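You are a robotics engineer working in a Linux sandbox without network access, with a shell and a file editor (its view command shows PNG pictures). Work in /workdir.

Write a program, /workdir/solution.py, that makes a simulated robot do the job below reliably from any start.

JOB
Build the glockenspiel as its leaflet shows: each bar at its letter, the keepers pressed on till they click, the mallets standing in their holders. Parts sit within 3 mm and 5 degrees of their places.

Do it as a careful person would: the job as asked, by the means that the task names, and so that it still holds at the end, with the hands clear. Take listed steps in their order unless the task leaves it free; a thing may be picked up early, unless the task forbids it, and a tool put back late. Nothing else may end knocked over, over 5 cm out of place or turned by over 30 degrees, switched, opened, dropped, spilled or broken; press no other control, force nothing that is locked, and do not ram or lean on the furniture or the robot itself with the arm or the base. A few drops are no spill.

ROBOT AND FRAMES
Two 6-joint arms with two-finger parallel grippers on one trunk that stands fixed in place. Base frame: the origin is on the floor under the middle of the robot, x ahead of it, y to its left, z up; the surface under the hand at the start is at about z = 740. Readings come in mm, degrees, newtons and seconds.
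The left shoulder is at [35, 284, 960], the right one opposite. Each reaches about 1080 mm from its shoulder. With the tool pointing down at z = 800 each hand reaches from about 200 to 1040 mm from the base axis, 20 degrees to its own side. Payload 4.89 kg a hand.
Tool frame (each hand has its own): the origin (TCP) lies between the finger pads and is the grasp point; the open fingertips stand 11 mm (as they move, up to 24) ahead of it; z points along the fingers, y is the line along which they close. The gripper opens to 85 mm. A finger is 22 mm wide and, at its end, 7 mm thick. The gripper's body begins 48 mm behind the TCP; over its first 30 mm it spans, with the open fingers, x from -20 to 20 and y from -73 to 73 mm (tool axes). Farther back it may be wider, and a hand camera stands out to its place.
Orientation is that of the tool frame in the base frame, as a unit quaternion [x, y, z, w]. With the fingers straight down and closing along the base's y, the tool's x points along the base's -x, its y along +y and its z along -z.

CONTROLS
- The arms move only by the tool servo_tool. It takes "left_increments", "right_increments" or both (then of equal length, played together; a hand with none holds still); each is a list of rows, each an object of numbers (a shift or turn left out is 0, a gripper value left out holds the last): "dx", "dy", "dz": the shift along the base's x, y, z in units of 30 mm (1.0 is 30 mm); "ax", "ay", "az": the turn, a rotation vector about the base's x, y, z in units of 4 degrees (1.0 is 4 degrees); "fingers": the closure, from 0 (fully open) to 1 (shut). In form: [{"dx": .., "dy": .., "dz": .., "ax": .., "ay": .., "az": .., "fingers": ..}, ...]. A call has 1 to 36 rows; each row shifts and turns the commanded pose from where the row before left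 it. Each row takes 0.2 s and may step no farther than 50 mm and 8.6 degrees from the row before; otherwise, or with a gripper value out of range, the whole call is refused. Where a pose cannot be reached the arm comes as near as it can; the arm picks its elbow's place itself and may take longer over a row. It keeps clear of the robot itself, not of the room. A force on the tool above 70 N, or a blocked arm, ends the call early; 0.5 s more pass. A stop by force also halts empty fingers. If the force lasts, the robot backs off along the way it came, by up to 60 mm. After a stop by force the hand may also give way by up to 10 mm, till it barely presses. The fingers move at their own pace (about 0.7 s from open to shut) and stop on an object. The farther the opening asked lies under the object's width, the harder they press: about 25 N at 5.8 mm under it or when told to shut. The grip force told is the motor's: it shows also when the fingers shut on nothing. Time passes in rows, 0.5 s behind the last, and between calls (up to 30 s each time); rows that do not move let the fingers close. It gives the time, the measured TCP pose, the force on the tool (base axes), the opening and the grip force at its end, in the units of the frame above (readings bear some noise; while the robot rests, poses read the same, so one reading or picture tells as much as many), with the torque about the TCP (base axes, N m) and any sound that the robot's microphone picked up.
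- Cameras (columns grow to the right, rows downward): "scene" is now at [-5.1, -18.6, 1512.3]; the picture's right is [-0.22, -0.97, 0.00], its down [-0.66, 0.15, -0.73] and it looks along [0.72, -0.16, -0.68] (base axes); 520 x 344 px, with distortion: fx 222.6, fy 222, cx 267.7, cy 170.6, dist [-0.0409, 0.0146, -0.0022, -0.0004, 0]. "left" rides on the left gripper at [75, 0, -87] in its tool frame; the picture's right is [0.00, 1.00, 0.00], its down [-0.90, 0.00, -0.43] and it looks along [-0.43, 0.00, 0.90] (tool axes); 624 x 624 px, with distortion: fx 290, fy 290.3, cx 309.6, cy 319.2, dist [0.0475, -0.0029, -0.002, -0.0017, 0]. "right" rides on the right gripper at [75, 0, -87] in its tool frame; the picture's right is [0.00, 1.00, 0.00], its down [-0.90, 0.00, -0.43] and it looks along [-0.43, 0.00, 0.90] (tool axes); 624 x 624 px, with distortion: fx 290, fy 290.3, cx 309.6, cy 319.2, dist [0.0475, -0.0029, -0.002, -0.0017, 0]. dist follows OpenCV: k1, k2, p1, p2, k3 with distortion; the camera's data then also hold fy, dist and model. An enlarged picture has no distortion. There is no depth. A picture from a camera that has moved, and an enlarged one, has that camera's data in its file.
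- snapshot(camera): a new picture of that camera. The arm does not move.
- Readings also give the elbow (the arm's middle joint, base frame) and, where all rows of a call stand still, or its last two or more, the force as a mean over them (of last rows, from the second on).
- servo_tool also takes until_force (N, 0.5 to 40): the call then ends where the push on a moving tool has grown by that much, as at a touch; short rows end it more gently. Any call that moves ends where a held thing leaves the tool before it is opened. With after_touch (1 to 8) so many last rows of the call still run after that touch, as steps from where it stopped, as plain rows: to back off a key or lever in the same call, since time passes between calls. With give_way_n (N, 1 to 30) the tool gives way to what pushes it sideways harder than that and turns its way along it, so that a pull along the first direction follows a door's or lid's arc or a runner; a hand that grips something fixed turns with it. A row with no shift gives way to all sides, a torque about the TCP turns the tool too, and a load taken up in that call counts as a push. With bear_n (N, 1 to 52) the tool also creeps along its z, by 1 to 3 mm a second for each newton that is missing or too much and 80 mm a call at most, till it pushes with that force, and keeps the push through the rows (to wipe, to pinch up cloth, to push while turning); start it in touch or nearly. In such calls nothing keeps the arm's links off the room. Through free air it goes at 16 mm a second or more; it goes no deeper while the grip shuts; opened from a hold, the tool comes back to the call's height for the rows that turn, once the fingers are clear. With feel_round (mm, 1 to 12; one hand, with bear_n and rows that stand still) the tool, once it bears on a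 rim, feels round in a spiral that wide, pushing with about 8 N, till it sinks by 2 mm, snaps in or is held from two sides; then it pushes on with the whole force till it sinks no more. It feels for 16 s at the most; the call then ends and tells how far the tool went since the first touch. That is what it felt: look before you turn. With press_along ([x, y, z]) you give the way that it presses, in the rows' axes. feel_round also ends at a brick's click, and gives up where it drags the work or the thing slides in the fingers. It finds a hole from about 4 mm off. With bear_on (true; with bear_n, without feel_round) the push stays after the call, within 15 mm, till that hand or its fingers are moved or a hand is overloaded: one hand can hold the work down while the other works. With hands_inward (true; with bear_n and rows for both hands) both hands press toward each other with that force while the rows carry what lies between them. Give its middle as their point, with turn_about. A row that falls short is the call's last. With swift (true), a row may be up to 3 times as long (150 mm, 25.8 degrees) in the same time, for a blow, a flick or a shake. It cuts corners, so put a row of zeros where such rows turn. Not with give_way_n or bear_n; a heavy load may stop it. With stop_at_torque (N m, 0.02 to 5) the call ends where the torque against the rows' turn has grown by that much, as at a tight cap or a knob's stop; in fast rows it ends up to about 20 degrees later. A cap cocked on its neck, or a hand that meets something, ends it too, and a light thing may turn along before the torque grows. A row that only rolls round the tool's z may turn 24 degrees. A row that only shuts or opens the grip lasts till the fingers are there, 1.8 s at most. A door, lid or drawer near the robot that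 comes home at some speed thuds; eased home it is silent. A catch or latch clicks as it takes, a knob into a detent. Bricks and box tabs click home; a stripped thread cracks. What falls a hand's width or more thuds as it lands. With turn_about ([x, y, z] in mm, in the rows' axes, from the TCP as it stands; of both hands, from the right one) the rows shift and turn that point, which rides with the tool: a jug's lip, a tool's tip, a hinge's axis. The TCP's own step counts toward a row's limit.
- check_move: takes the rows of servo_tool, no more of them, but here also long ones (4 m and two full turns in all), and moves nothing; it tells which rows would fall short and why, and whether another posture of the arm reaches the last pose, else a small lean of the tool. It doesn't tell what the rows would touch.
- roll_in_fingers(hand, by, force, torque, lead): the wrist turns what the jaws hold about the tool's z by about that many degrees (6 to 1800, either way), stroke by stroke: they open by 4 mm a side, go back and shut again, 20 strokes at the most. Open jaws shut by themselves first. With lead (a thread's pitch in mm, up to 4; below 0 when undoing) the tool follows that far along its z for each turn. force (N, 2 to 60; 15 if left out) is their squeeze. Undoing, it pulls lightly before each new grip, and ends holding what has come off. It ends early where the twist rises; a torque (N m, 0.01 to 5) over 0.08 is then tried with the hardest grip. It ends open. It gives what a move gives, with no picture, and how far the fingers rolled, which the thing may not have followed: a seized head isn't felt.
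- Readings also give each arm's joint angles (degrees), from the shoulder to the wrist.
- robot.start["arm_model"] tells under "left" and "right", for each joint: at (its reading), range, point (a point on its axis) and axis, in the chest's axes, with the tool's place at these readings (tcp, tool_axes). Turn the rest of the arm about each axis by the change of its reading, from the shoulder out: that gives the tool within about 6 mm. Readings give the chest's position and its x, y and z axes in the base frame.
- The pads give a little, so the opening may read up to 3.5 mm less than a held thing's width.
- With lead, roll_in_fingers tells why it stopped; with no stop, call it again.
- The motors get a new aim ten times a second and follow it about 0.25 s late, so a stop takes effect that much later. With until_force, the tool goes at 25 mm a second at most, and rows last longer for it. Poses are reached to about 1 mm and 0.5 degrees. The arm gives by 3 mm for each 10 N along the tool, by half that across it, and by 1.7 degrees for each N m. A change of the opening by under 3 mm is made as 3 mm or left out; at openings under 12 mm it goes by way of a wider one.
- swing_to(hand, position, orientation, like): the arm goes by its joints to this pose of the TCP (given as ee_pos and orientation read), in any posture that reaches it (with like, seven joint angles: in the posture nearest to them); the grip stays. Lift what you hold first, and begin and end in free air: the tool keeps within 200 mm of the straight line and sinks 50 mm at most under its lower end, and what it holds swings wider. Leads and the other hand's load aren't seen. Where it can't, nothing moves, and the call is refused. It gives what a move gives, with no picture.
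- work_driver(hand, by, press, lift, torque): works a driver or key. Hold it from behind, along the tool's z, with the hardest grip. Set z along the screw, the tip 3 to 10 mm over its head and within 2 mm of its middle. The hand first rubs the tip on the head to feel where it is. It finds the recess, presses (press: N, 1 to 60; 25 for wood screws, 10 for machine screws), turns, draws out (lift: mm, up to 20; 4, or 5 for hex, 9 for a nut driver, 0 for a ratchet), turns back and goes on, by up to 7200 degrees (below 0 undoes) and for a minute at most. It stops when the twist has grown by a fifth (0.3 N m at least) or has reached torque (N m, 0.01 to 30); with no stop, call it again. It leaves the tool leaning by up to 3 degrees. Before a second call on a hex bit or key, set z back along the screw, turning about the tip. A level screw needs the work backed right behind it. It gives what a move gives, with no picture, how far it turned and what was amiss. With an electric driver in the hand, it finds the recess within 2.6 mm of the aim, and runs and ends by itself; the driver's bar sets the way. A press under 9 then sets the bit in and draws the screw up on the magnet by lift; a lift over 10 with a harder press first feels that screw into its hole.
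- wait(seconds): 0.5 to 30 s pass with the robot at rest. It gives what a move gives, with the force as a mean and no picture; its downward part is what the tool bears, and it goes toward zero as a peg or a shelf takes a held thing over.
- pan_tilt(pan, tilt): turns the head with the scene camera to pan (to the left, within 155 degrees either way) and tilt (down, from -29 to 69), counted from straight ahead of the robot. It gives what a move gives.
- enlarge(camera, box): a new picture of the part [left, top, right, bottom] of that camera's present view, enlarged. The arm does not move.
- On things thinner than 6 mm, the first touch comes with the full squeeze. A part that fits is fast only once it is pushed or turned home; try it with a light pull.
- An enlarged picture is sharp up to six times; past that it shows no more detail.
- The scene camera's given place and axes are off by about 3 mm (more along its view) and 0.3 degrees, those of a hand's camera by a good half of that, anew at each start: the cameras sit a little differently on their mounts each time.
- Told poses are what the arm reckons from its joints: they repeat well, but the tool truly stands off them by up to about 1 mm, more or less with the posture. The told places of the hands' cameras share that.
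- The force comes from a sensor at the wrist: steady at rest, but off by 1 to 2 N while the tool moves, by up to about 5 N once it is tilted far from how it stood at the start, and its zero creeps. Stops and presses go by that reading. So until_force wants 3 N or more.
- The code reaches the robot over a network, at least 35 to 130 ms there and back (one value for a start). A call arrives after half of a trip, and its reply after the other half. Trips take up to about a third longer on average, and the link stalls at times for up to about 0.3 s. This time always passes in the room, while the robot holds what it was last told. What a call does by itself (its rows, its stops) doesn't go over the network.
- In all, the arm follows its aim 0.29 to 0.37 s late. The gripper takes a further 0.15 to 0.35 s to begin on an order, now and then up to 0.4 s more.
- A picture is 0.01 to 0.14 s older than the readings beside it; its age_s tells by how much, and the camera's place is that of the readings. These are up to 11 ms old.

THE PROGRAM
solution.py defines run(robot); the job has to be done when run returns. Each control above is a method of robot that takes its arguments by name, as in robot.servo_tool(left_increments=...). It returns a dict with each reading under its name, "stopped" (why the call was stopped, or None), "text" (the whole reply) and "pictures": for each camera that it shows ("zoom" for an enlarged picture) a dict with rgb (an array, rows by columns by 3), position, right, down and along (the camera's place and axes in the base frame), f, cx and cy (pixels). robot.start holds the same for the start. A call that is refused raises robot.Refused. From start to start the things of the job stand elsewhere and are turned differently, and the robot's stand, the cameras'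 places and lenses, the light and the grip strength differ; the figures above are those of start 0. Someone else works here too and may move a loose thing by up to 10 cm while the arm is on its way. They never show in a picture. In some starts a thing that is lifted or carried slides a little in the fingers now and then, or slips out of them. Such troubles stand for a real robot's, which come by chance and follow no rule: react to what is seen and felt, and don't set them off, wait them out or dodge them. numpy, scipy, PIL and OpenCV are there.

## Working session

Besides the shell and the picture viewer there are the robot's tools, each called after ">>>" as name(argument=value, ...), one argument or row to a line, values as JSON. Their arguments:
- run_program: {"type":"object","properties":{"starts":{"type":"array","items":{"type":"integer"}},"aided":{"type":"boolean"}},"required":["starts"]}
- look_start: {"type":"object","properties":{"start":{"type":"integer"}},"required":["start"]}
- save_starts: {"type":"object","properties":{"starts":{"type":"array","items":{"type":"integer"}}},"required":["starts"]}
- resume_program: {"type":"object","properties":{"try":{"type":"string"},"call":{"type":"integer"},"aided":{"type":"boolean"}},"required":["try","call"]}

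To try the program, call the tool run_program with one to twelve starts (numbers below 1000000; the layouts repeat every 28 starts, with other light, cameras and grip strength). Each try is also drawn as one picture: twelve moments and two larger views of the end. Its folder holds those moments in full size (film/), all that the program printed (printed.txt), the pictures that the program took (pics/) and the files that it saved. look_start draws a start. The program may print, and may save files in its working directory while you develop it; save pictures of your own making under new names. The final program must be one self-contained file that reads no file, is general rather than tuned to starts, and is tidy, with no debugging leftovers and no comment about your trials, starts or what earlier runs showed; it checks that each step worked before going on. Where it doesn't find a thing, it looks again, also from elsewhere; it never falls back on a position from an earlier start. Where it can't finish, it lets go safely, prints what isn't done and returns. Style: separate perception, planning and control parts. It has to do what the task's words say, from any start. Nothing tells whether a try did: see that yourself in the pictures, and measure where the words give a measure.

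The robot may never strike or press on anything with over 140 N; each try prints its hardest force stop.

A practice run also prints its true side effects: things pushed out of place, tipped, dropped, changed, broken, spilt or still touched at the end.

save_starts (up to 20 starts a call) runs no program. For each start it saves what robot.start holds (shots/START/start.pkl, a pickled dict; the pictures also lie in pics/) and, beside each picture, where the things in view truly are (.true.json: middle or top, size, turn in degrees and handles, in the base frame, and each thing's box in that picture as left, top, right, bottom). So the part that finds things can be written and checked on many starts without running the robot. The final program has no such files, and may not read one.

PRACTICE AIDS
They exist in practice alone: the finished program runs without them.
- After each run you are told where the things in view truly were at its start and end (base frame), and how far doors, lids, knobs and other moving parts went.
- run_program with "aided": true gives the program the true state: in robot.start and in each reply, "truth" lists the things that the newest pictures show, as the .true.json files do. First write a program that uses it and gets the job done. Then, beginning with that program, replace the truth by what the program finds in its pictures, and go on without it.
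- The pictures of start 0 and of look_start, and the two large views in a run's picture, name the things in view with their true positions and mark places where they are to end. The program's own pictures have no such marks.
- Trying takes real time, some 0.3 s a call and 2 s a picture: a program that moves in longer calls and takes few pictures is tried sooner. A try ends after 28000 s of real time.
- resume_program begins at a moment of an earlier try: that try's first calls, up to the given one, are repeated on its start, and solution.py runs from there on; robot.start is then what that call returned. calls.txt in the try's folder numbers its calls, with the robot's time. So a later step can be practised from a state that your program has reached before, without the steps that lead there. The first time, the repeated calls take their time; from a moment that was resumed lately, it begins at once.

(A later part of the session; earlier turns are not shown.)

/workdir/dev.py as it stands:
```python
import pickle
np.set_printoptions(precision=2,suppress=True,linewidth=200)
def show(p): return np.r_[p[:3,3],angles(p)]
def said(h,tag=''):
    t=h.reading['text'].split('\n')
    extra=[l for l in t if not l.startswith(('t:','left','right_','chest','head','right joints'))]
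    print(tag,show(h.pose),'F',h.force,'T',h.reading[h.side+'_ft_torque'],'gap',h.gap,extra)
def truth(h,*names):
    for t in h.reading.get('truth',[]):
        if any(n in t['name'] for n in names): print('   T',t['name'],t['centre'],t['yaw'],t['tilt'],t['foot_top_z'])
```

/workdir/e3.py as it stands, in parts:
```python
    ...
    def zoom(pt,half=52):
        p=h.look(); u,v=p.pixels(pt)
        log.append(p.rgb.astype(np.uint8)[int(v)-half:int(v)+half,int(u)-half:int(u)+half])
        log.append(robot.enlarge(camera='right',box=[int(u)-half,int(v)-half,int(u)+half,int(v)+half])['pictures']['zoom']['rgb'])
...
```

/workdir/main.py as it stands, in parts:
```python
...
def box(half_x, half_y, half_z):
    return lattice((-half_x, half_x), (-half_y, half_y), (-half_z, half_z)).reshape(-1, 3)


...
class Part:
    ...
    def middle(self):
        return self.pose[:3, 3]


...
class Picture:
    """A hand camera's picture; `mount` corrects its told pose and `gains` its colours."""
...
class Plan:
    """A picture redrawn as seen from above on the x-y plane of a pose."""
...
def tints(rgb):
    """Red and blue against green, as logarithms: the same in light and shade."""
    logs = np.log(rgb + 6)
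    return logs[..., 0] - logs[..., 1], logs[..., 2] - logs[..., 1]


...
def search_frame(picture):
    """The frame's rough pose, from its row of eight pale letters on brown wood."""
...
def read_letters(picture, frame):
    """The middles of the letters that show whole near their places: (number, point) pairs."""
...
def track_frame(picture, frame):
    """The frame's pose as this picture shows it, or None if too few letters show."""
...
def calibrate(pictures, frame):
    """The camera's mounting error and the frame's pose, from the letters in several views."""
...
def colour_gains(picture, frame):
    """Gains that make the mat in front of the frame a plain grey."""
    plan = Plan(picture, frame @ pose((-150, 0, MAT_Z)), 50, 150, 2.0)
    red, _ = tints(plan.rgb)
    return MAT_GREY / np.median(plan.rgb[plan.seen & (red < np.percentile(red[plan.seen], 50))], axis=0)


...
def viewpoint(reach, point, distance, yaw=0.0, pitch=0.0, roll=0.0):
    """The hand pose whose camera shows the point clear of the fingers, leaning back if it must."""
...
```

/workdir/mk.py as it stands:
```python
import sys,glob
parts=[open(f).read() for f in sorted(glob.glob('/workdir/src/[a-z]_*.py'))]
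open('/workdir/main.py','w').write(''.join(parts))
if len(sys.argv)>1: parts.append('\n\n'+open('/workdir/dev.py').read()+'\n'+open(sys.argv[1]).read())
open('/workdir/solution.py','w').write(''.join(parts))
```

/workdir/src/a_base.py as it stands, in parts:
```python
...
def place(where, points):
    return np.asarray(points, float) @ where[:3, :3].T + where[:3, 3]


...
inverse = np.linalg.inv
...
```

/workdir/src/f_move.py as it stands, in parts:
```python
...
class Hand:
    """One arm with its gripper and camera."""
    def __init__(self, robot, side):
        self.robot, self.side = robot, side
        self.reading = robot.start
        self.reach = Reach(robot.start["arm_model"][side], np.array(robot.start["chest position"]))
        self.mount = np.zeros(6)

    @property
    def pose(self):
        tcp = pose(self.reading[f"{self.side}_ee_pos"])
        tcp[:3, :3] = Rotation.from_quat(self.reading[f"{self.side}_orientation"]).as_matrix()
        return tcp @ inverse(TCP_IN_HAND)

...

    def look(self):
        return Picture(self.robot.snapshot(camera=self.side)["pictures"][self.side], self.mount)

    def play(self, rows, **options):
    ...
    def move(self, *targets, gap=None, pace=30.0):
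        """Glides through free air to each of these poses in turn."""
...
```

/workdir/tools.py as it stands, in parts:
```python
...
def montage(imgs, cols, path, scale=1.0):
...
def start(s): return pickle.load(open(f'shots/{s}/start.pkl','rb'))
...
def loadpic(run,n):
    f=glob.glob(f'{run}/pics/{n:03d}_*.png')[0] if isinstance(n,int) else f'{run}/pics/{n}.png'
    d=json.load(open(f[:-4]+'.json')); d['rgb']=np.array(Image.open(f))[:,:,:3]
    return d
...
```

```bash
cd /workdir && ls runs runs/014* runs/014*/pics | head -80; cat e3.py; cat shots/5/pics/000_scene.true.json | python3 -c "
import json,sys
d=json.load(sys.stdin)
for t in d['things']: print(t)
"; nproc
```

```text
runs:
003_start0
004_start0
005_start0
006_start0
007_start0
008_start0
009_start0
010_start0
010_start11
010_start18
010_start3
010_start5
010_start8
011_start8
012_start8
013_start0
013_start11
013_start18
013_start5
014_start11

runs/014_start11:
calls.txt
film
film.png
log.pkl
pics
printed.txt
solution.py

runs/014_start11/pics:
000_left.json
000_left.png
000_right.json
000_right.png
000_scene.json
000_scene.png
002_right.json
002_right.png
003_zoom.json
003_zoom.png
006_right.json
006_right.png
007_zoom.json
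007_zoom.png
011_right.json
011_right.png
012_zoom.json
012_zoom.png
015_right.json
015_right.png
016_zoom.json
016_zoom.png
018_right.json
018_right.png
028_right.json
028_right.png
def run(robot):
    h=Hand(robot,'right'); log=[]
    def zoom(pt,half=52):
        p=h.look(); u,v=p.pixels(pt)
        log.append(p.rgb.astype(np.uint8)[int(v)-half:int(v)+half,int(u)-half:int(u)+half])
        log.append(robot.enlarge(camera='right',box=[int(u)-half,int(v)-half,int(u)+half,int(v)+half])['pictures']['zoom']['rgb'])
    K=np.array([711,-592,746.])
    h.move(viewpoint(h.reach,K,170,0,0),gap=0); zoom(K)
    h.move(viewpoint(h.reach,K,170,90,-35)); zoom(K)
    h.move(viewpoint(h.reach,K,190,0,-10),viewpoint(h.reach,K,190,-90,-30)); zoom(K)
    K=np.array([780,-391,755.])
    h.travel(viewpoint(h.reach,K,170,0,0),900); zoom(K)
    pickle.dump(log,open('log.pkl','wb'))
    frame=pose((940,-196.1,760.2))
    mid=place(frame,(-80,-40,0))
    h.move(viewpoint(h.reach,mid,210)); f0=track_frame(h.look(),frame)
    spot=pose(place(frame,(-88,-60,7)))
    h.travel(spot,860)
    for f in (8,16,26):
        h.play([{'dx':0.5/30}]*36,until_force=f); said(h,'push')
    h.move(spot); h.move(viewpoint(h.reach,mid,210)); print(show(track_frame(h.look(),f0))-show(f0))
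{'name': 'felt strip', 'centre': [813.0, -164.0, 753.0], 'size': [300.0, 10.0, 10.0], 'yaw': -90.0, 'tilt': 0, 'foot_top_z': [748.0, 758.0], 'box': [274, 218, 343, 222]}
{'name': 'mallet', 'centre': [702.0, -143.0, 761.0], 'size': [22.0, 22.0, 218.0], 'yaw': 0.0, 'tilt': 90, 'foot_top_z': [747.0, 774.0], 'box': [279, 236, 334, 242]}
{'name': 'felt strip', 'centre': [776.0, -164.0, 753.0], 'size': [300.0, 10.0, 10.0], 'yaw': -90.0, 'tilt': 0, 'foot_top_z': [748.0, 758.0], 'box': [274, 224, 345, 228]}
{'name': 'mallet', 'centre': [737.0, -175.0, 761.0], 'size': [22.0, 22.0, 218.0], 'yaw': 180.0, 'tilt': 90, 'foot_top_z': [747.0, 774.0], 'box': [286, 229, 341, 234]}
{'name': 'low c note bar', 'centre': [879.0, 123.0, 758.0], 'size': [25.0, 160.0, 5.0], 'yaw': 0.0, 'tilt': 0, 'foot_top_z': [756.0, 761.0], 'box': [225, 206, 261, 211]}
{'name': 'd note bar', 'centre': [936.0, -451.0, 758.0], 'size': [25.0, 151.0, 5.0], 'yaw': 0.0, 'tilt': 0, 'foot_top_z': [756.0, 761.0], 'box': [354, 199, 374, 204]}
{'name': 'e note bar', 'centre': [993.0, 123.0, 758.0], 'size': [25.0, 143.0, 5.0], 'yaw': 0.0, 'tilt': 0, 'foot_top_z': [756.0, 761.0], 'box': [230, 191, 260, 195]}
{'name': 'f note bar', 'centre': [822.0, -451.0, 758.0], 'size': [25.0, 138.0, 5.0], 'yaw': 0.0, 'tilt': 0, 'foot_top_z': [756.0, 761.0], 'box': [357, 215, 391, 221]}
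{'name': 'g note bar', 'centre': [822.0, 123.0, 758.0], 'size': [25.0, 131.0, 5.0], 'yaw': 0.0, 'tilt': 0, 'foot_top_z': [756.0, 761.0], 'box': [226, 215, 257, 220]}
{'name': 'a note bar', 'centre': [993.0, -451.0, 758.0], 'size': [25.0, 123.0, 5.0], 'yaw': 0.0, 'tilt': 0, 'foot_top_z': [756.0, 761.0]}
{'name': 'b note bar', 'centre': [936.0, 123.0, 758.0], 'size': [25.0, 116.0, 5.0], 'yaw': 0.0, 'tilt': 0, 'foot_top_z': [756.0, 761.0], 'box': [231, 198, 257, 203]}
{'name': 'high c note bar', 'centre': [879.0, -451.0, 758.0], 'size': [25.0, 113.0, 5.0], 'yaw': 0.0, 'tilt': 0, 'foot_top_z': [756.0, 761.0], 'box': [357, 207, 376, 212]}
{'name': 'rubber keeper', 'centre': [752.0, 72.0, 755.0], 'size': [13.0, 13.0, 14.0], 'yaw': 129.0, 'tilt': 0, 'foot_top_z': [748.0, 762.0]}
{'name': 'rubber keeper', 'centre': [769.0, -404.0, 755.0], 'size': [13.0, 13.0, 14.0], 'yaw': 175.0, 'tilt': 0, 'foot_top_z': [748.0, 762.0]}
{'name': 'rubber keeper', 'centre': [709.0, 120.0, 755.0], 'size': [13.0, 13.0, 14.0], 'yaw': -98.0, 'tilt': 0, 'foot_top_z': [748.0, 762.0]}
{'name': 'rubber keeper', 'centre': [718.0, -422.0, 755.0], 'size': [13.0, 13.0, 14.0], 'yaw': -90.0, 'tilt': 0, 'foot_top_z': [748.0, 762.0]}
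2
```

View /workdir/v/a.png

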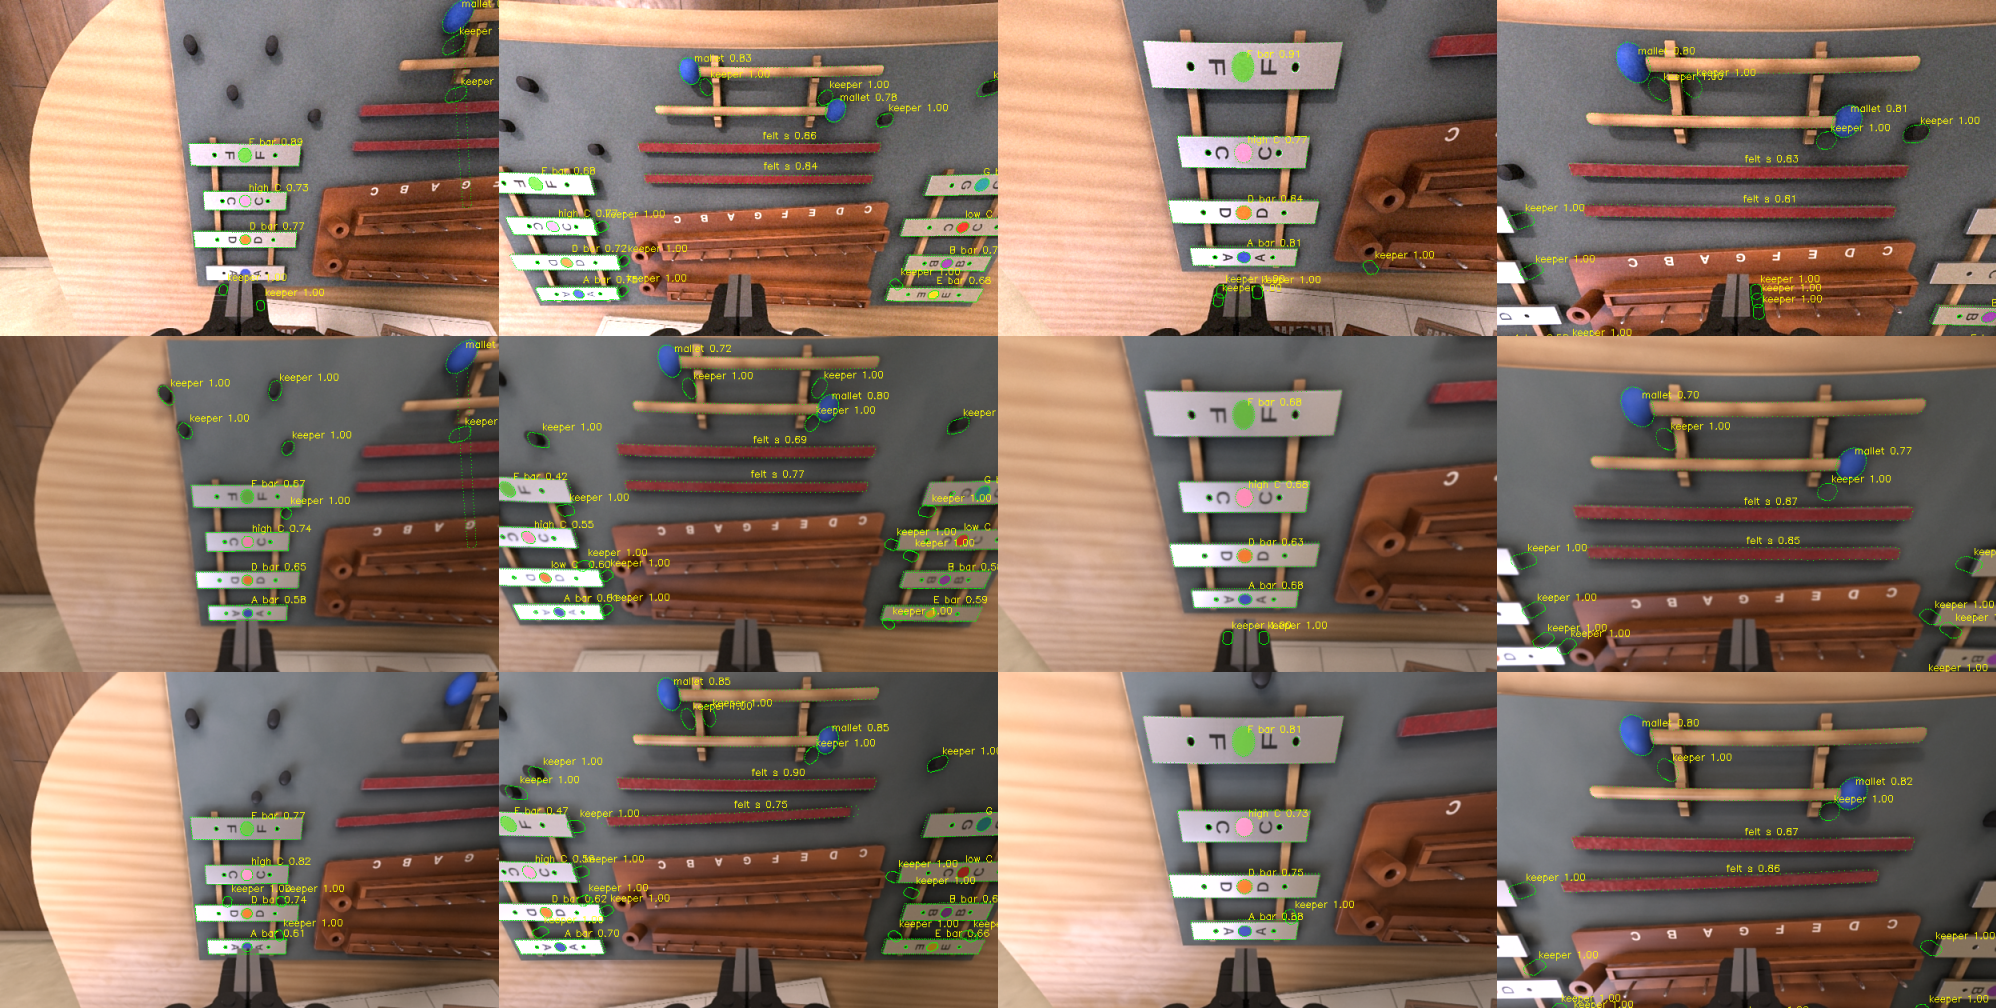

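```bash
cd /workdir && cat runs/014_start11/pics/002_right.json; echo; cat runs/014_start11/pics/003_zoom.json; echo; cat runs/014_start11/calls.txt | head -12 | cut -c1-200; python3 reach.py
```

```text
{"position": [686.7, -593.2, 915.9], "right": [-0.0007, 1.0, 0.0029], "down": [0.9042, -0.0006, 0.4269], "along": [0.4269, 0.0029, -0.9042], "f": 290.0, "cx": 309.6, "cy": 319.2, "fy": 290.3, "dist": [0.0475, -0.0029, -0.002, -0.0017, 0], "model": "radial", "age_s": 0.051}
{"position": [686.7, -593.1, 916.0], "right": [-0.0008, 1.0, 0.0026], "down": [0.9041, -0.0004, 0.4272], "along": [0.4272, 0.0027, -0.9041], "f": 1745.3, "cx": 309.1, "cy": 853.7, "age_s": 0.022}
1 4.3 s servo_tool
2 4.4 s snapshot
3 4.6 s enlarge
4 10.6 s servo_tool
5 10.7 s snapshot
6 10.9 s enlarge
7 18.8 s servo_tool
8 21.4 s servo_tool
9 21.5 s snapshot
10 21.7 s enlarge
11 28.6 s servo_tool
12 28.8 s snapshot
[1 0 0]
763 -264 r-90/0/0:31 r-90/0/0:43 r+90/-25/-10:17 r-90/0/0:64 r-90/0/0:72 r-90/0/0:25 r+90/-15/0:13 r-90/0/0:85
763 -214 r+90/-10/0:30 r-90/0/0:27 r+90/-25/-15:14 r-90/0/0:51 r-90/0/0:52 r-90/0/0:31 r+90/-25/0:12 r-90/0/0:81
763 -164 l-90/-10/0:22 r-90/-10/0:51 l-90/-20/0:13 r-90/0/0:36 r-90/0/0:23 r-90/0/0:34 r+90/-20/-10:16 r-90/0/0:74
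763 -114 l-90/-10/0:45 r-90/-10/0:29 l-90/-15/0:18 r-90/0/0:18 r+90/-10/0:21 r-90/0/0:35 r+90/-25/-15:15 r-90/0/0:64
763 -64 l-90/0/0:22 r-90/-15/0:23 l-90/-10/0:23 r-90/-10/0:41 l-90/-15/0:15 r-90/0/0:28 l-90/-25/-5:17 r-90/0/0:52
813 -264 r+90/-15/0:19 r-90/-10/0:39 r+90/-25/-15:-13 r-90/0/0:15 r-90/0/0:22 r-90/0/10:23 r+90/-20/-10:16 r-90/0/0:35
813 -214 r+90/-25/0:18 r-90/-10/0:25 r+90/-25/-15:-32 r-90/-10/0:49 r+90/-10/0:36 r-90/0/10:28 r+90/-20/-15:13 r-90/0/0:31
813 -164 l-90/-20/0:16 r-90/-15/0:26 l-90/-25/5:-17 r-90/-10/0:34 r+90/-15/0:22 r-90/0/10:20 r+90/-25/-15:-3 r-90/0/0:25
813 -114 l-90/-15/0:20 r-90/-20/0:23 l-90/-25/10:1 r-90/-10/0:16 r+90/-25/0:20 r-90/-10/10:30 r+90/-25/-15:-28 r-90/0/0:15
813 -64 l-90/-10/0:20 r-90/-25/0:16 l-90/-25/10:27 r-90/-15/0:16 l-90/-25/-5:17 r-90/-10/10:25 l+90/-25/-15:-3 r-90/-10/0:49
felts
763 -264 r-90/0/0:19 r-90/0/0:26 r-90/0/0:31 r-90/0/0:115 r-90/0/0:122 r-90/0/0:128
763 -214 r-90/0/5:32 r-90/0/0:17 r-90/0/0:24 r-90/0/0:103 r-90/0/0:112 r-90/0/0:120
763 -164 r-90/0/5:18 r-90/0/5:29 r-90/0/0:14 r-90/0/0:88 r-90/0/0:99 r-90/0/0:110
763 -114 r-90/0/10:24 r-90/0/5:14 r-90/0/5:26 r-90/0/0:70 r-90/0/0:84 r-90/0/0:96
763 -64 r-90/0/15:25 r-90/0/10:19 r-90/0/10:33 r-90/0/0:50 r-90/0/0:65 r-90/0/0:79
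813 -264 r-90/0/10:17 r-90/0/10:24 r-90/0/10:29 r-90/0/0:66 r-90/0/0:73 r-90/0/0:79
813 -214 r-90/0/15:28 r-90/0/10:15 r-90/0/10:22 r-90/0/0:55 r-90/0/0:64 r-90/0/0:71
813 -164 r-90/0/15:14 r-90/0/15:25 r-90/0/10:12 r-90/0/0:40 r-90/0/0:52 r-90/0/0:61
813 -114 r-90/0/20:18 r-90/0/20:31 r-90/0/15:22 r-90/0/0:24 r-90/0/0:37 r-90/0/0:48
813 -64 r+90/-10/-20:14 r-90/0/20:13 r-90/0/20:27 r-90/0/5:26 r-90/0/0:19 r-90/0/0:33
keepers
763 -264 r+0/-10:33 r+0/-10:48 r+0/0:15 r+0/0:25 r+0/0:35 r+0/0:43 r+0/0:49 r+0/0:52
763 -214 r+0/-10:15 r+0/-10:32 r+0/-10:47 r+0/0:13 r+0/0:25 r+0/0:35 r+0/0:43 r+0/0:48
763 -164 r+0/-15:14 r+0/-10:12 r+0/-10:29 r+0/-10:44 r+0/0:12 r+0/0:24 r+0/0:34 r+0/0:42
763 -114 l+0/-15:25 l-15/-15:16 r+15/-10:13 r+0/-10:26 r+0/-10:42 r+0/-10:56 r+0/0:23 r+0/0:32
763 -64 l+0/-10:24 l-15/-10:15 l+0/-15:18 r+0/-15:26 r+0/-10:23 r+0/-10:39 r+0/-10:54 r+0/0:20
813 -264 r+0/-20:28 r+0/-15:22 r+0/-10:13 r+0/-10:23 r+0/-10:33 r+0/-10:41 r+0/-10:47 r+0/-10:50
813 -214 r+15/-20:15 r+0/-20:26 r+0/-15:21 r+15/-10:13 r+0/-10:23 r+0/-10:33 r+0/-10:41 r+0/-10:47
813 -164 r+15/-25:15 r+15/-20:13 r+0/-20:24 r+0/-15:18 r+15/-10:12 r+0/-10:22 r+0/-10:32 r+0/-10:40
813 -114 l+0/-25:17 r+15/-25:12 r+0/-25:22 r+0/-20:20 r+0/-15:16 r+0/-15:30 r+0/-10:21 r+0/-10:31
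813 -64 l+0/-20:18 l-15/-20:12 l-15/-25:18 r+0/-25:18 r+0/-20:18 r+0/-15:14 r+0/-15:28 r+0/-10:18
```

```bash
cd /workdir && python3 - <<'E'
import re
s=open('src/f_move.py').read()
s=s.replace('''        self.mount = np.zeros(6)
''','''        self.mount, self.gains = np.zeros(6), np.ones(3)
        self.first_picture = Picture(robot.start["pictures"][side])
        self.camera_in_hand = inverse(self.pose) @ self.first_picture.camera
''')
s=s.replace('''    def look(self):
        return Picture(self.robot.snapshot(camera=self.side)["pictures"][self.side], self.mount)
''','''    def look(self, points):
        """An enlarged picture of that part of the view which holds these points."""
        lens = self.first_picture
        pixels = lens.pixels(place(lens.camera @ inverse(self.pose @ self.camera_in_hand), points)).reshape(-1, 2)
        size = np.array(lens.rgb.shape[1::-1])
        low, high = np.clip(pixels.min(0) - 8, 0, size), np.clip(pixels.max(0) + 8, 0, size)
        side = np.clip((high - low).max(), size.min() / 6, size.min())
        corner = np.clip((low + high - side) / 2, 0, size - side)
        reply = self.robot.enlarge(camera=self.side, box=[int(edge) for edge in (*corner, *(corner + side))])
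        return Picture(reply["pictures"]["zoom"], self.mount, self.gains)
''')
open('src/f_move.py','w').write(s)
E
cat > e4.py <<'E'
def run(robot):
    H={s:Hand(robot,s) for s in ('right','left')}
    r,l=H['right'],H['left']
    l.move(pose((480,480,1020)),gap=0)
    r.move(viewpoint(r.reach,(830,-160,760),340),gap=0)
    frame=search_frame(r.look(box(400,400,0)+(830,-160,760)))
    pics=[]; h=r
    mid=place(frame,(-80,-40,0))
    for d,y,p,ro in ((210,0,0,0),(210,80,0,0),(210,0,-32,0),(210,0,-10,25),(210,-80,0,0)):
        h.move(viewpoint(h.reach,mid,d,y,p,ro)); pics.append(h.look(place(frame,box(15,150,0)+(-80,0,0))))
    h.mount,frame=calibrate(pics,frame); print(h.mount,show(frame),[len(read_letters(p,frame)) for p in pics])
    for p in pics: print('   ',show(track_frame(Picture(dict(rgb=p.rgb,right=p.told[:3,0],down=p.told[:3,1],along=p.told[:3,2],position=p.told[:3,3],f=p.focal[0],cx=p.middle[0]+.5,cy=p.middle[1]+.5),h.mount),frame)))
    T={}
    def note():
        rep=robot.snapshot(camera=h.side)
        for t in rep['truth']: T[(t['name'],tuple(t['centre']))]=t
    for y in (-20,-305):
        h.move(viewpoint(h.reach,place(frame,(-90,y,0)),320)); h.look(place(frame,box(190,190,0)+(-110,y,0)))
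    note()
    for t in list(T.values()):
        if 'keeper' in t['name'] and t['centre'][1]<frame[1,3]:
            K=np.array(t['centre']); print(t)
            h.move(viewpoint(h.reach,K,170)); h.look(box(30,30,0)+K)
    h.move(pose((480,-480,1020))); h=l
    h.move(viewpoint(h.reach,place(frame,(-90,270,0)),320)); h.look(place(frame,box(190,190,0)+(-110,270,0)))
    note()
    for t in list(T.values()):
        if 'keeper' in t['name'] and t['centre'][1]>frame[1,3] and t['centre'][2]<752:
            K=np.array(t['centre']); print(t)
            h.move(viewpoint(h.reach,K,170)); h.look(box(30,30,0)+K)
    pickle.dump((r.mount,frame,list(T.values())),open('cal.pkl','wb'))
E
python3 mk.py e4.py
```

```text
(no output)
```

>>> run_program(
  starts=[5,26,8],
  aided=true,
)

```text
start 5: the program ran to its end; ended at 43 s after 26 calls; force stops 0; side effects: none; picture: runs/015_start5/film.png
truly, at the start (base frame, mm): felt strip middle [813.0, -164.0, 753.0], turned -90.0 degrees; mallet middle [702.0, -143.0, 761.0], turned 0.0 degrees; felt strip middle [776.0, -164.0, 753.0], turned -90.0 degrees; mallet middle [737.0, -175.0, 761.0], turned 180.0 degrees; low c note bar middle [879.0, 123.0, 758.0], turned 0.0 degrees; d note bar middle [936.0, -451.0, 758.0], turned 0.0 degrees; e note bar middle [993.0, 123.0, 758.0], turned 0.0 degrees; f note bar middle [822.0, -451.0, 758.0], turned 0.0 degrees; g note bar middle [822.0, 123.0, 758.0], turned 0.0 degrees; a note bar middle [993.0, -451.0, 758.0], turned 0.0 degrees; b note bar middle [936.0, 123.0, 758.0], turned 0.0 degrees; high c note bar middle [879.0, -451.0, 758.0], turned 0.0 degrees; rubber keeper middle [752.0, 72.0, 755.0], turned 129.0 degrees; rubber keeper middle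 [769.0, -404.0, 755.0], turned 175.0 degrees; rubber keeper middle [709.0, 120.0, 755.0], turned -98.0 degrees; rubber keeper middle [718.0, -422.0, 755.0], turned -90.0 degrees
truly, at the end (base frame, mm): felt strip middle [813.0, -164.0, 753.0], turned -90.0 degrees; mallet middle [702.0, -143.0, 761.0], turned 0.0 degrees; felt strip middle [776.0, -164.0, 753.0], turned -90.0 degrees; mallet middle [737.0, -175.0, 761.0], turned 180.0 degrees; low c note bar middle [879.0, 123.0, 758.0], turned 0.0 degrees; d note bar middle [936.0, -451.0, 758.0], turned 0.0 degrees; e note bar middle [993.0, 123.0, 758.0], turned 0.0 degrees; f note bar middle [822.0, -451.0, 758.0], turned 0.0 degrees; g note bar middle [822.0, 123.0, 758.0], turned 0.0 degrees; a note bar middle [993.0, -451.0, 758.0], turned 0.0 degrees; b note bar middle [936.0, 123.0, 758.0], turned 0.0 degrees; high c note bar middle [879.0, -451.0, 758.0], turned 0.0 degrees; rubber keeper middle [752.0, 72.0, 755.0], turned 129.0 degrees; rubber keeper middle [769.0, -404.0, 755.0], turned 175.0 degrees; rubber keeper middle [709.0, 120.0, 755.0], turned -98.0 degrees; rubber keeper middle [718.0, -422.0, 755.0], turned -90.0 degrees
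[ 0.64 -3.33 -0.04  0.1  -0.08 -0.07] [ 941.   -144.78  760.6    -0.22    0.      0.  ] [8, 6, 8, 8, 4]
    [ 941.07 -144.91  760.55   -0.19    0.      0.  ]
    [ 940.83 -144.65  760.39   -0.19    0.      0.  ]
    [ 940.86 -144.87  760.49   -0.2     0.      0.  ]
    [ 941.15 -144.91  761.12   -0.19    0.      0.  ]
    [ 940.85 -144.42  760.5    -0.18    0.      0.  ]
{'name': 'rubber keeper', 'centre': [769.0, -404.0, 755.0], 'size': [13.0, 13.0, 14.0], 'yaw': 175.0, 'tilt': 0, 'foot_top_z': [748.0, 762.0]}
{'name': 'rubber keeper', 'centre': [718.0, -422.0, 755.0], 'size': [13.0, 13.0, 14.0], 'yaw': -90.0, 'tilt': 0, 'foot_top_z': [748.0, 762.0]}

start 26: the program ran to its end; ended at 44 s after 26 calls; force stops 0; side effects: none; picture: runs/015_start26/film.png
truly, at the start (base frame, mm): felt strip middle [813.0, -164.0, 753.0], turned -90.0 degrees; mallet middle [702.0, -143.0, 761.0], turned 0.0 degrees; felt strip middle [776.0, -164.0, 753.0], turned -90.0 degrees; mallet middle [737.0, -175.0, 761.0], turned 180.0 degrees; low c note bar middle [879.0, 123.0, 758.0], turned 0.0 degrees; d note bar middle [936.0, -451.0, 758.0], turned 0.0 degrees; e note bar middle [993.0, 123.0, 758.0], turned 0.0 degrees; f note bar middle [822.0, -451.0, 758.0], turned 0.0 degrees; g note bar middle [822.0, 123.0, 758.0], turned 0.0 degrees; a note bar middle [993.0, -451.0, 758.0], turned 0.0 degrees; b note bar middle [936.0, 123.0, 758.0], turned 0.0 degrees; high c note bar middle [879.0, -451.0, 758.0], turned 0.0 degrees; rubber keeper middle [737.0, -10.0, 755.0], turned 66.0 degrees; rubber keeper middle [758.0, -379.0, 755.0], turned -90.0 degrees; rubber keeper middle [718.0, 94.0, 755.0], turned -90.0 degrees; rubber keeper middle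 [705.0, -442.0, 755.0], turned 176.0 degrees
truly, at the end (base frame, mm): felt strip middle [813.0, -164.0, 753.0], turned -90.0 degrees; mallet middle [702.0, -143.0, 761.0], turned 0.0 degrees; felt strip middle [776.0, -164.0, 753.0], turned -90.0 degrees; mallet middle [737.0, -175.0, 761.0], turned 180.0 degrees; low c note bar middle [879.0, 123.0, 758.0], turned 0.0 degrees; d note bar middle [936.0, -451.0, 758.0], turned 0.0 degrees; e note bar middle [993.0, 123.0, 758.0], turned 0.0 degrees; f note bar middle [822.0, -451.0, 758.0], turned 0.0 degrees; g note bar middle [822.0, 123.0, 758.0], turned 0.0 degrees; a note bar middle [993.0, -451.0, 758.0], turned 0.0 degrees; b note bar middle [936.0, 123.0, 758.0], turned 0.0 degrees; high c note bar middle [879.0, -451.0, 758.0], turned 0.0 degrees; rubber keeper middle [737.0, -10.0, 755.0], turned 66.0 degrees; rubber keeper middle [758.0, -379.0, 755.0], turned -90.0 degrees; rubber keeper middle [718.0, 94.0, 755.0], turned -90.0 degrees; rubber keeper middle [737.0, 144.0, 755.0], turned 113.0 degrees
[-0.72  0.8   0.69 -0.01 -0.12 -0.09] [ 940.08 -145.94  761.44    0.05    0.      0.  ] [8, 5, 8, 8, 4]
    [ 940.06 -146.14  761.39    0.05    0.      0.  ]
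    [ 940.07 -145.88  761.35    0.08    0.      0.  ]
    [ 940.05 -145.81  761.38    0.06    0.      0.  ]
    [ 940.12 -146.01  761.61    0.02    0.      0.  ]
    [ 940.08 -145.92  761.15    0.07    0.      0.  ]
{'name': 'rubber keeper', 'centre': [758.0, -379.0, 755.0], 'size': [13.0, 13.0, 14.0], 'yaw': -90.0, 'tilt': 0, 'foot_top_z': [748.0, 762.0]}
{'name': 'rubber keeper', 'centre': [705.0, -442.0, 755.0], 'size': [13.0, 13.0, 14.0], 'yaw': 176.0, 'tilt': 0, 'foot_top_z': [748.0, 762.0]}

start 8: the program crashed; ended at 25 s after 13 calls; force stops 0; side effects: none; picture: runs/015_start8/film.png
truly, at the start (base frame, mm): felt strip middle [813.0, -64.0, 753.0], turned -90.0 degrees; mallet middle [702.0, -43.0, 761.0], turned 0.0 degrees; felt strip middle [776.0, -64.0, 753.0], turned -90.0 degrees; mallet middle [737.0, -75.0, 761.0], turned 180.0 degrees; low c note bar middle [879.0, 223.0, 758.0], turned 0.0 degrees; d note bar middle [936.0, -351.0, 758.0], turned 0.0 degrees; e note bar middle [993.0, 223.0, 758.0], turned 0.0 degrees; f note bar middle [822.0, -351.0, 758.0], turned 0.0 degrees; g note bar middle [822.0, 223.0, 758.0], turned 0.0 degrees; a note bar middle [993.0, -351.0, 758.0], turned 0.0 degrees; b note bar middle [936.0, 223.0, 758.0], turned 0.0 degrees; high c note bar middle [879.0, -351.0, 758.0], turned 0.0 degrees; rubber keeper middle [745.0, 85.0, 755.0], turned -8.0 degrees; rubber keeper middle [780.0, -268.0, 755.0], turned 104.0 degrees; rubber keeper middle [718.0, 194.0, 755.0], turned -90.0 degrees; rubber keeper middle [764.0, 262.0, 755.0], turned -72.0 degrees
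truly, at the end (base frame, mm): felt strip middle [813.0, -64.0, 753.0], turned -90.0 degrees; mallet middle [702.0, -43.0, 761.0], turned 0.0 degrees; felt strip middle [776.0, -64.0, 753.0], turned -90.0 degrees; mallet middle [737.0, -75.0, 761.0], turned 180.0 degrees; low c note bar middle [879.0, 223.0, 758.0], turned 0.0 degrees; d note bar middle [936.0, -351.0, 758.0], turned 0.0 degrees; e note bar middle [993.0, 223.0, 758.0], turned 0.0 degrees; g note bar middle [822.0, 223.0, 758.0], turned 0.0 degrees; a note bar middle [993.0, -351.0, 758.0], turned 0.0 degrees; b note bar middle [936.0, 223.0, 758.0], turned 0.0 degrees; high c note bar middle [879.0, -351.0, 758.0], turned 0.0 degrees; rubber keeper middle [745.0, 85.0, 755.0], turned -8.0 degrees; rubber keeper middle [780.0, -268.0, 755.0], turned 104.0 degrees; rubber keeper middle [718.0, 194.0, 755.0], turned -90.0 degrees; rubber keeper middle [718.0, -322.0, 755.0], turned -90.0 degrees; rubber keeper middle [764.0, 262.0, 755.0], turned -72.0 degrees
[ 3.44  1.13  0.62 -0.08  0.07 -0.02] [942.28 -46.78 760.92  -0.12   0.     0.  ] [8, 6, 8, 8, 2]
    [942.34 -46.78 760.75  -0.11   0.     0.  ]
    [942.32 -46.74 760.79  -0.1    0.     0.  ]
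    [942.14 -46.84 761.08  -0.12   0.     0.  ]
    [942.25 -46.73 760.92  -0.13   0.     0.  ]
Traceback (most recent call last):
  File "solution.py", line 627, in run
    for p in pics: print('   ',show(track_frame(Picture(dict(rgb=p.rgb,right=p.told[:3,0],down=p.told[:3,1],along=p.told[:3,2],position=p.told[:3,3],f=p.focal[0],cx=p.middle[0]+.5,cy=p.middle[1]+.5),h.mount),frame)))
                               ~~~~^^^^^^^^^^^^^^^^^^^^^^^^^^^^^^^^^^^^^^^^^^^^^^^^^^^^^^^^^^^^^^^^^^^^^^^^^^^^^^^^^^^^^^^^^^^^^^^^^^^^^^^^^^^^^^^^^^^^^^^^^^^^^^^^^^^^^^^^^^^^^^^^^^^^^^^^^^^^^^^^^^^^^^^^^^^^^^^^^^^^
  File "solution.py", line 607, in show
    def show(p): return np.r_[p[:3,3],angles(p)]
                              ~^^^^^^
TypeError: 'NoneType' object is not subscriptable
```

```bash
cd /workdir && ls runs/015_start5/pics/*zoom.png | wc -l && python3 - <<'E'
from tools import *
ims=[]
for r in ('015_start5','015_start26'):
    fs=sorted(glob.glob(f'runs/{r}/pics/*zoom.png'))
    ims+=[np.array(Image.open(fs[i]))[:,:,:3] for i in (6,7,8,10)]
montage(ims,4,'v/a.png',0.8)
E
```

```text
11
```

View /workdir/v/a.png

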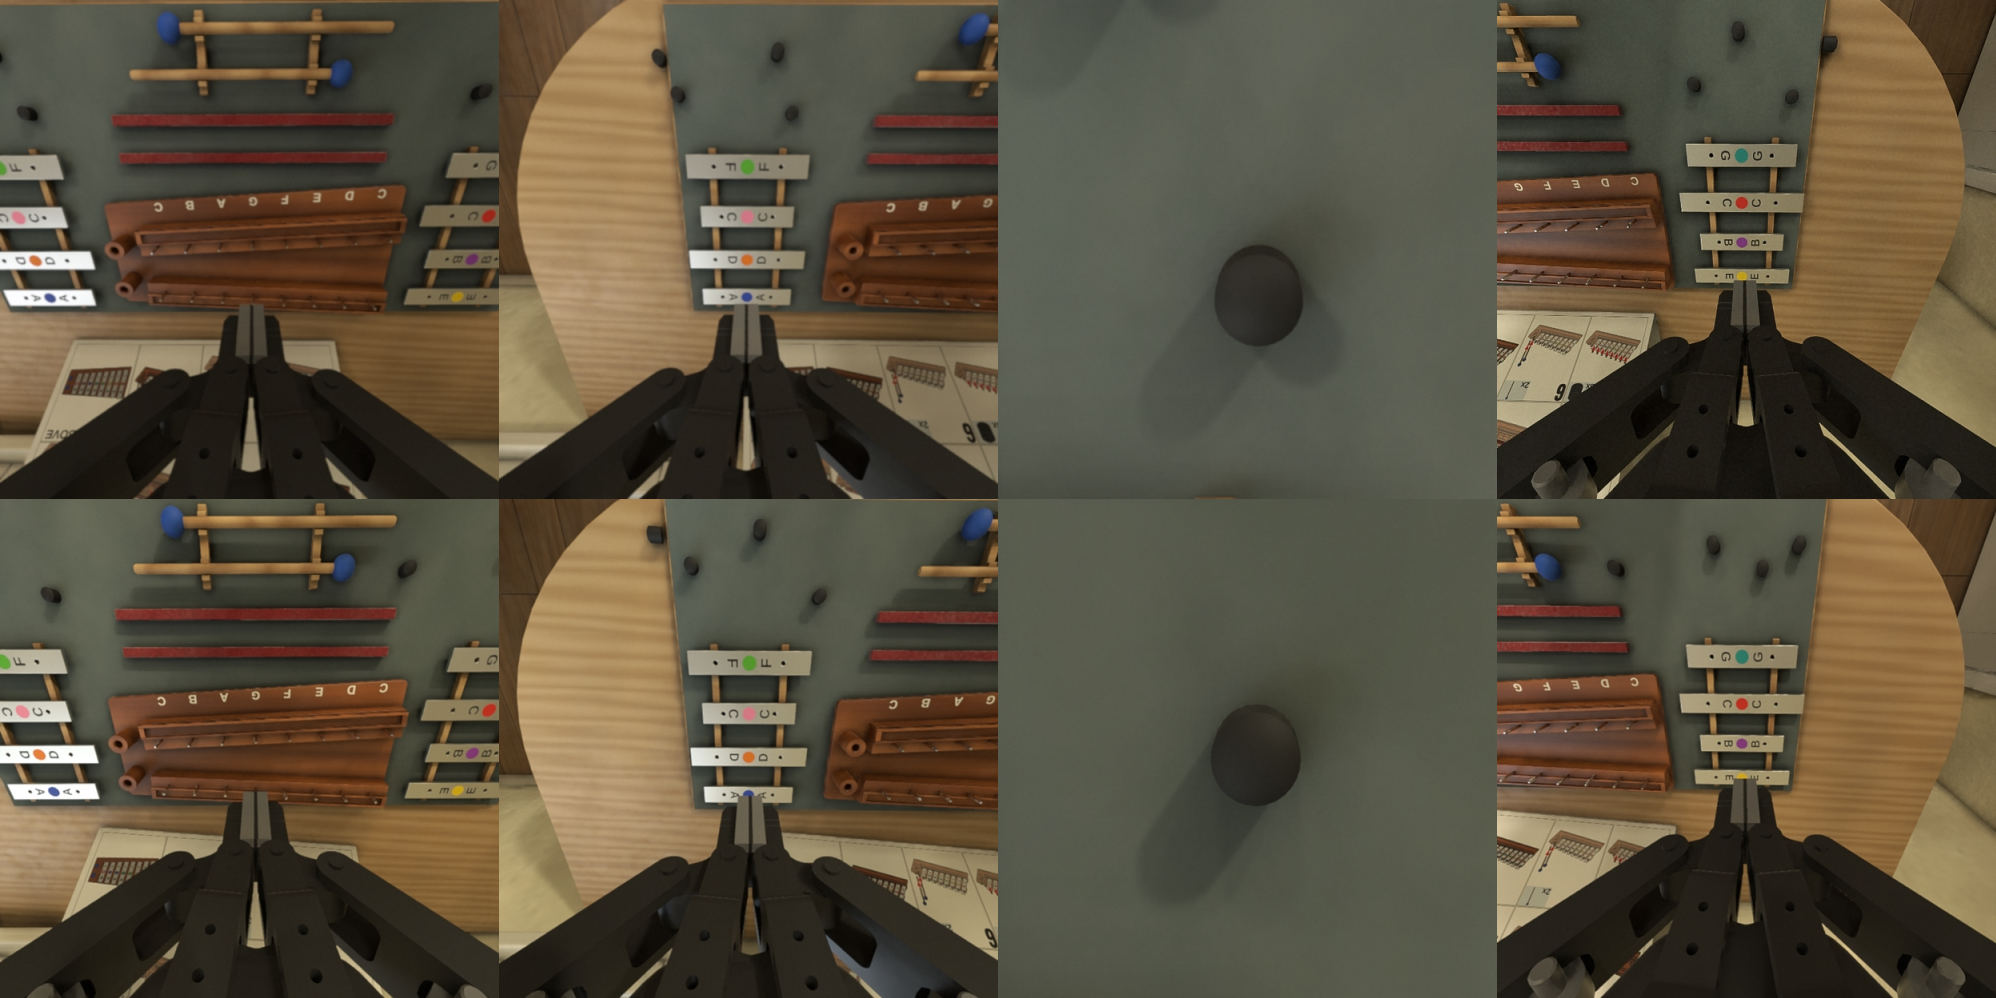

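```bash
cd /workdir && cat > t3.py <<'E'
from tools import *
import main as m
from scipy import ndimage
def sets():
    for run,n in (('011_start8',8),('013_start5',7),('013_start18',7),('013_start0',7),('013_start11',7)):
        fs=sorted(glob.glob(f'runs/{run}/pics/*right.png'))
        P=[loadpic('runs/'+run,os.path.basename(f)[:-4]) for f in fs]
        fr=m.search_frame(m.Picture(P[1])); mount,fr=m.calibrate([m.Picture(p) for p in P[2:n]],fr); g=m.colour_gains(m.Picture(P[1],mount),fr)
        yield run,fr,[m.Picture(P[i],mount,g) for i in (n,n+1,n+2)]
    for run in ('015_start5','015_start26'):
        fs=sorted(glob.glob(f'runs/{run}/pics/*zoom.png'))
        P=[loadpic('runs/'+run,os.path.basename(f)[:-4]) for f in fs]
        mount,fr,T=pickle.load(open(f'runs/{run}/cal.pkl','rb')); g=m.colour_gains(m.Picture(P[0],mount),fr)
        yield run,fr,[m.Picture(P[i],mount,g) for i in (7,6,8)]
if __name__=='__main__':
    S=list(sets()); pickle.dump(S,open('sets.pkl','wb'))
    ims=[]
    for run,fr,P in S:
        p=P[0]
        plan=m.Plan(p,fr@m.pose((-150,-260,-6)),130,170,0.8)
        rgb=cv2.GaussianBlur(plan.rgb,(0,0),1.5); r,b=m.tints(rgb)
        ims.append(np.vstack([np.clip(plan.rgb*1.6,0,255).astype(np.uint8),np.clip(np.dstack([128+r*500,128+0*r,128+b*500]),0,255).astype(np.uint8)]))
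    montage(ims,4,'v/a.png',1.0)
E
python3 mk.py; python3 t3.py
```

```text
(no output)
```

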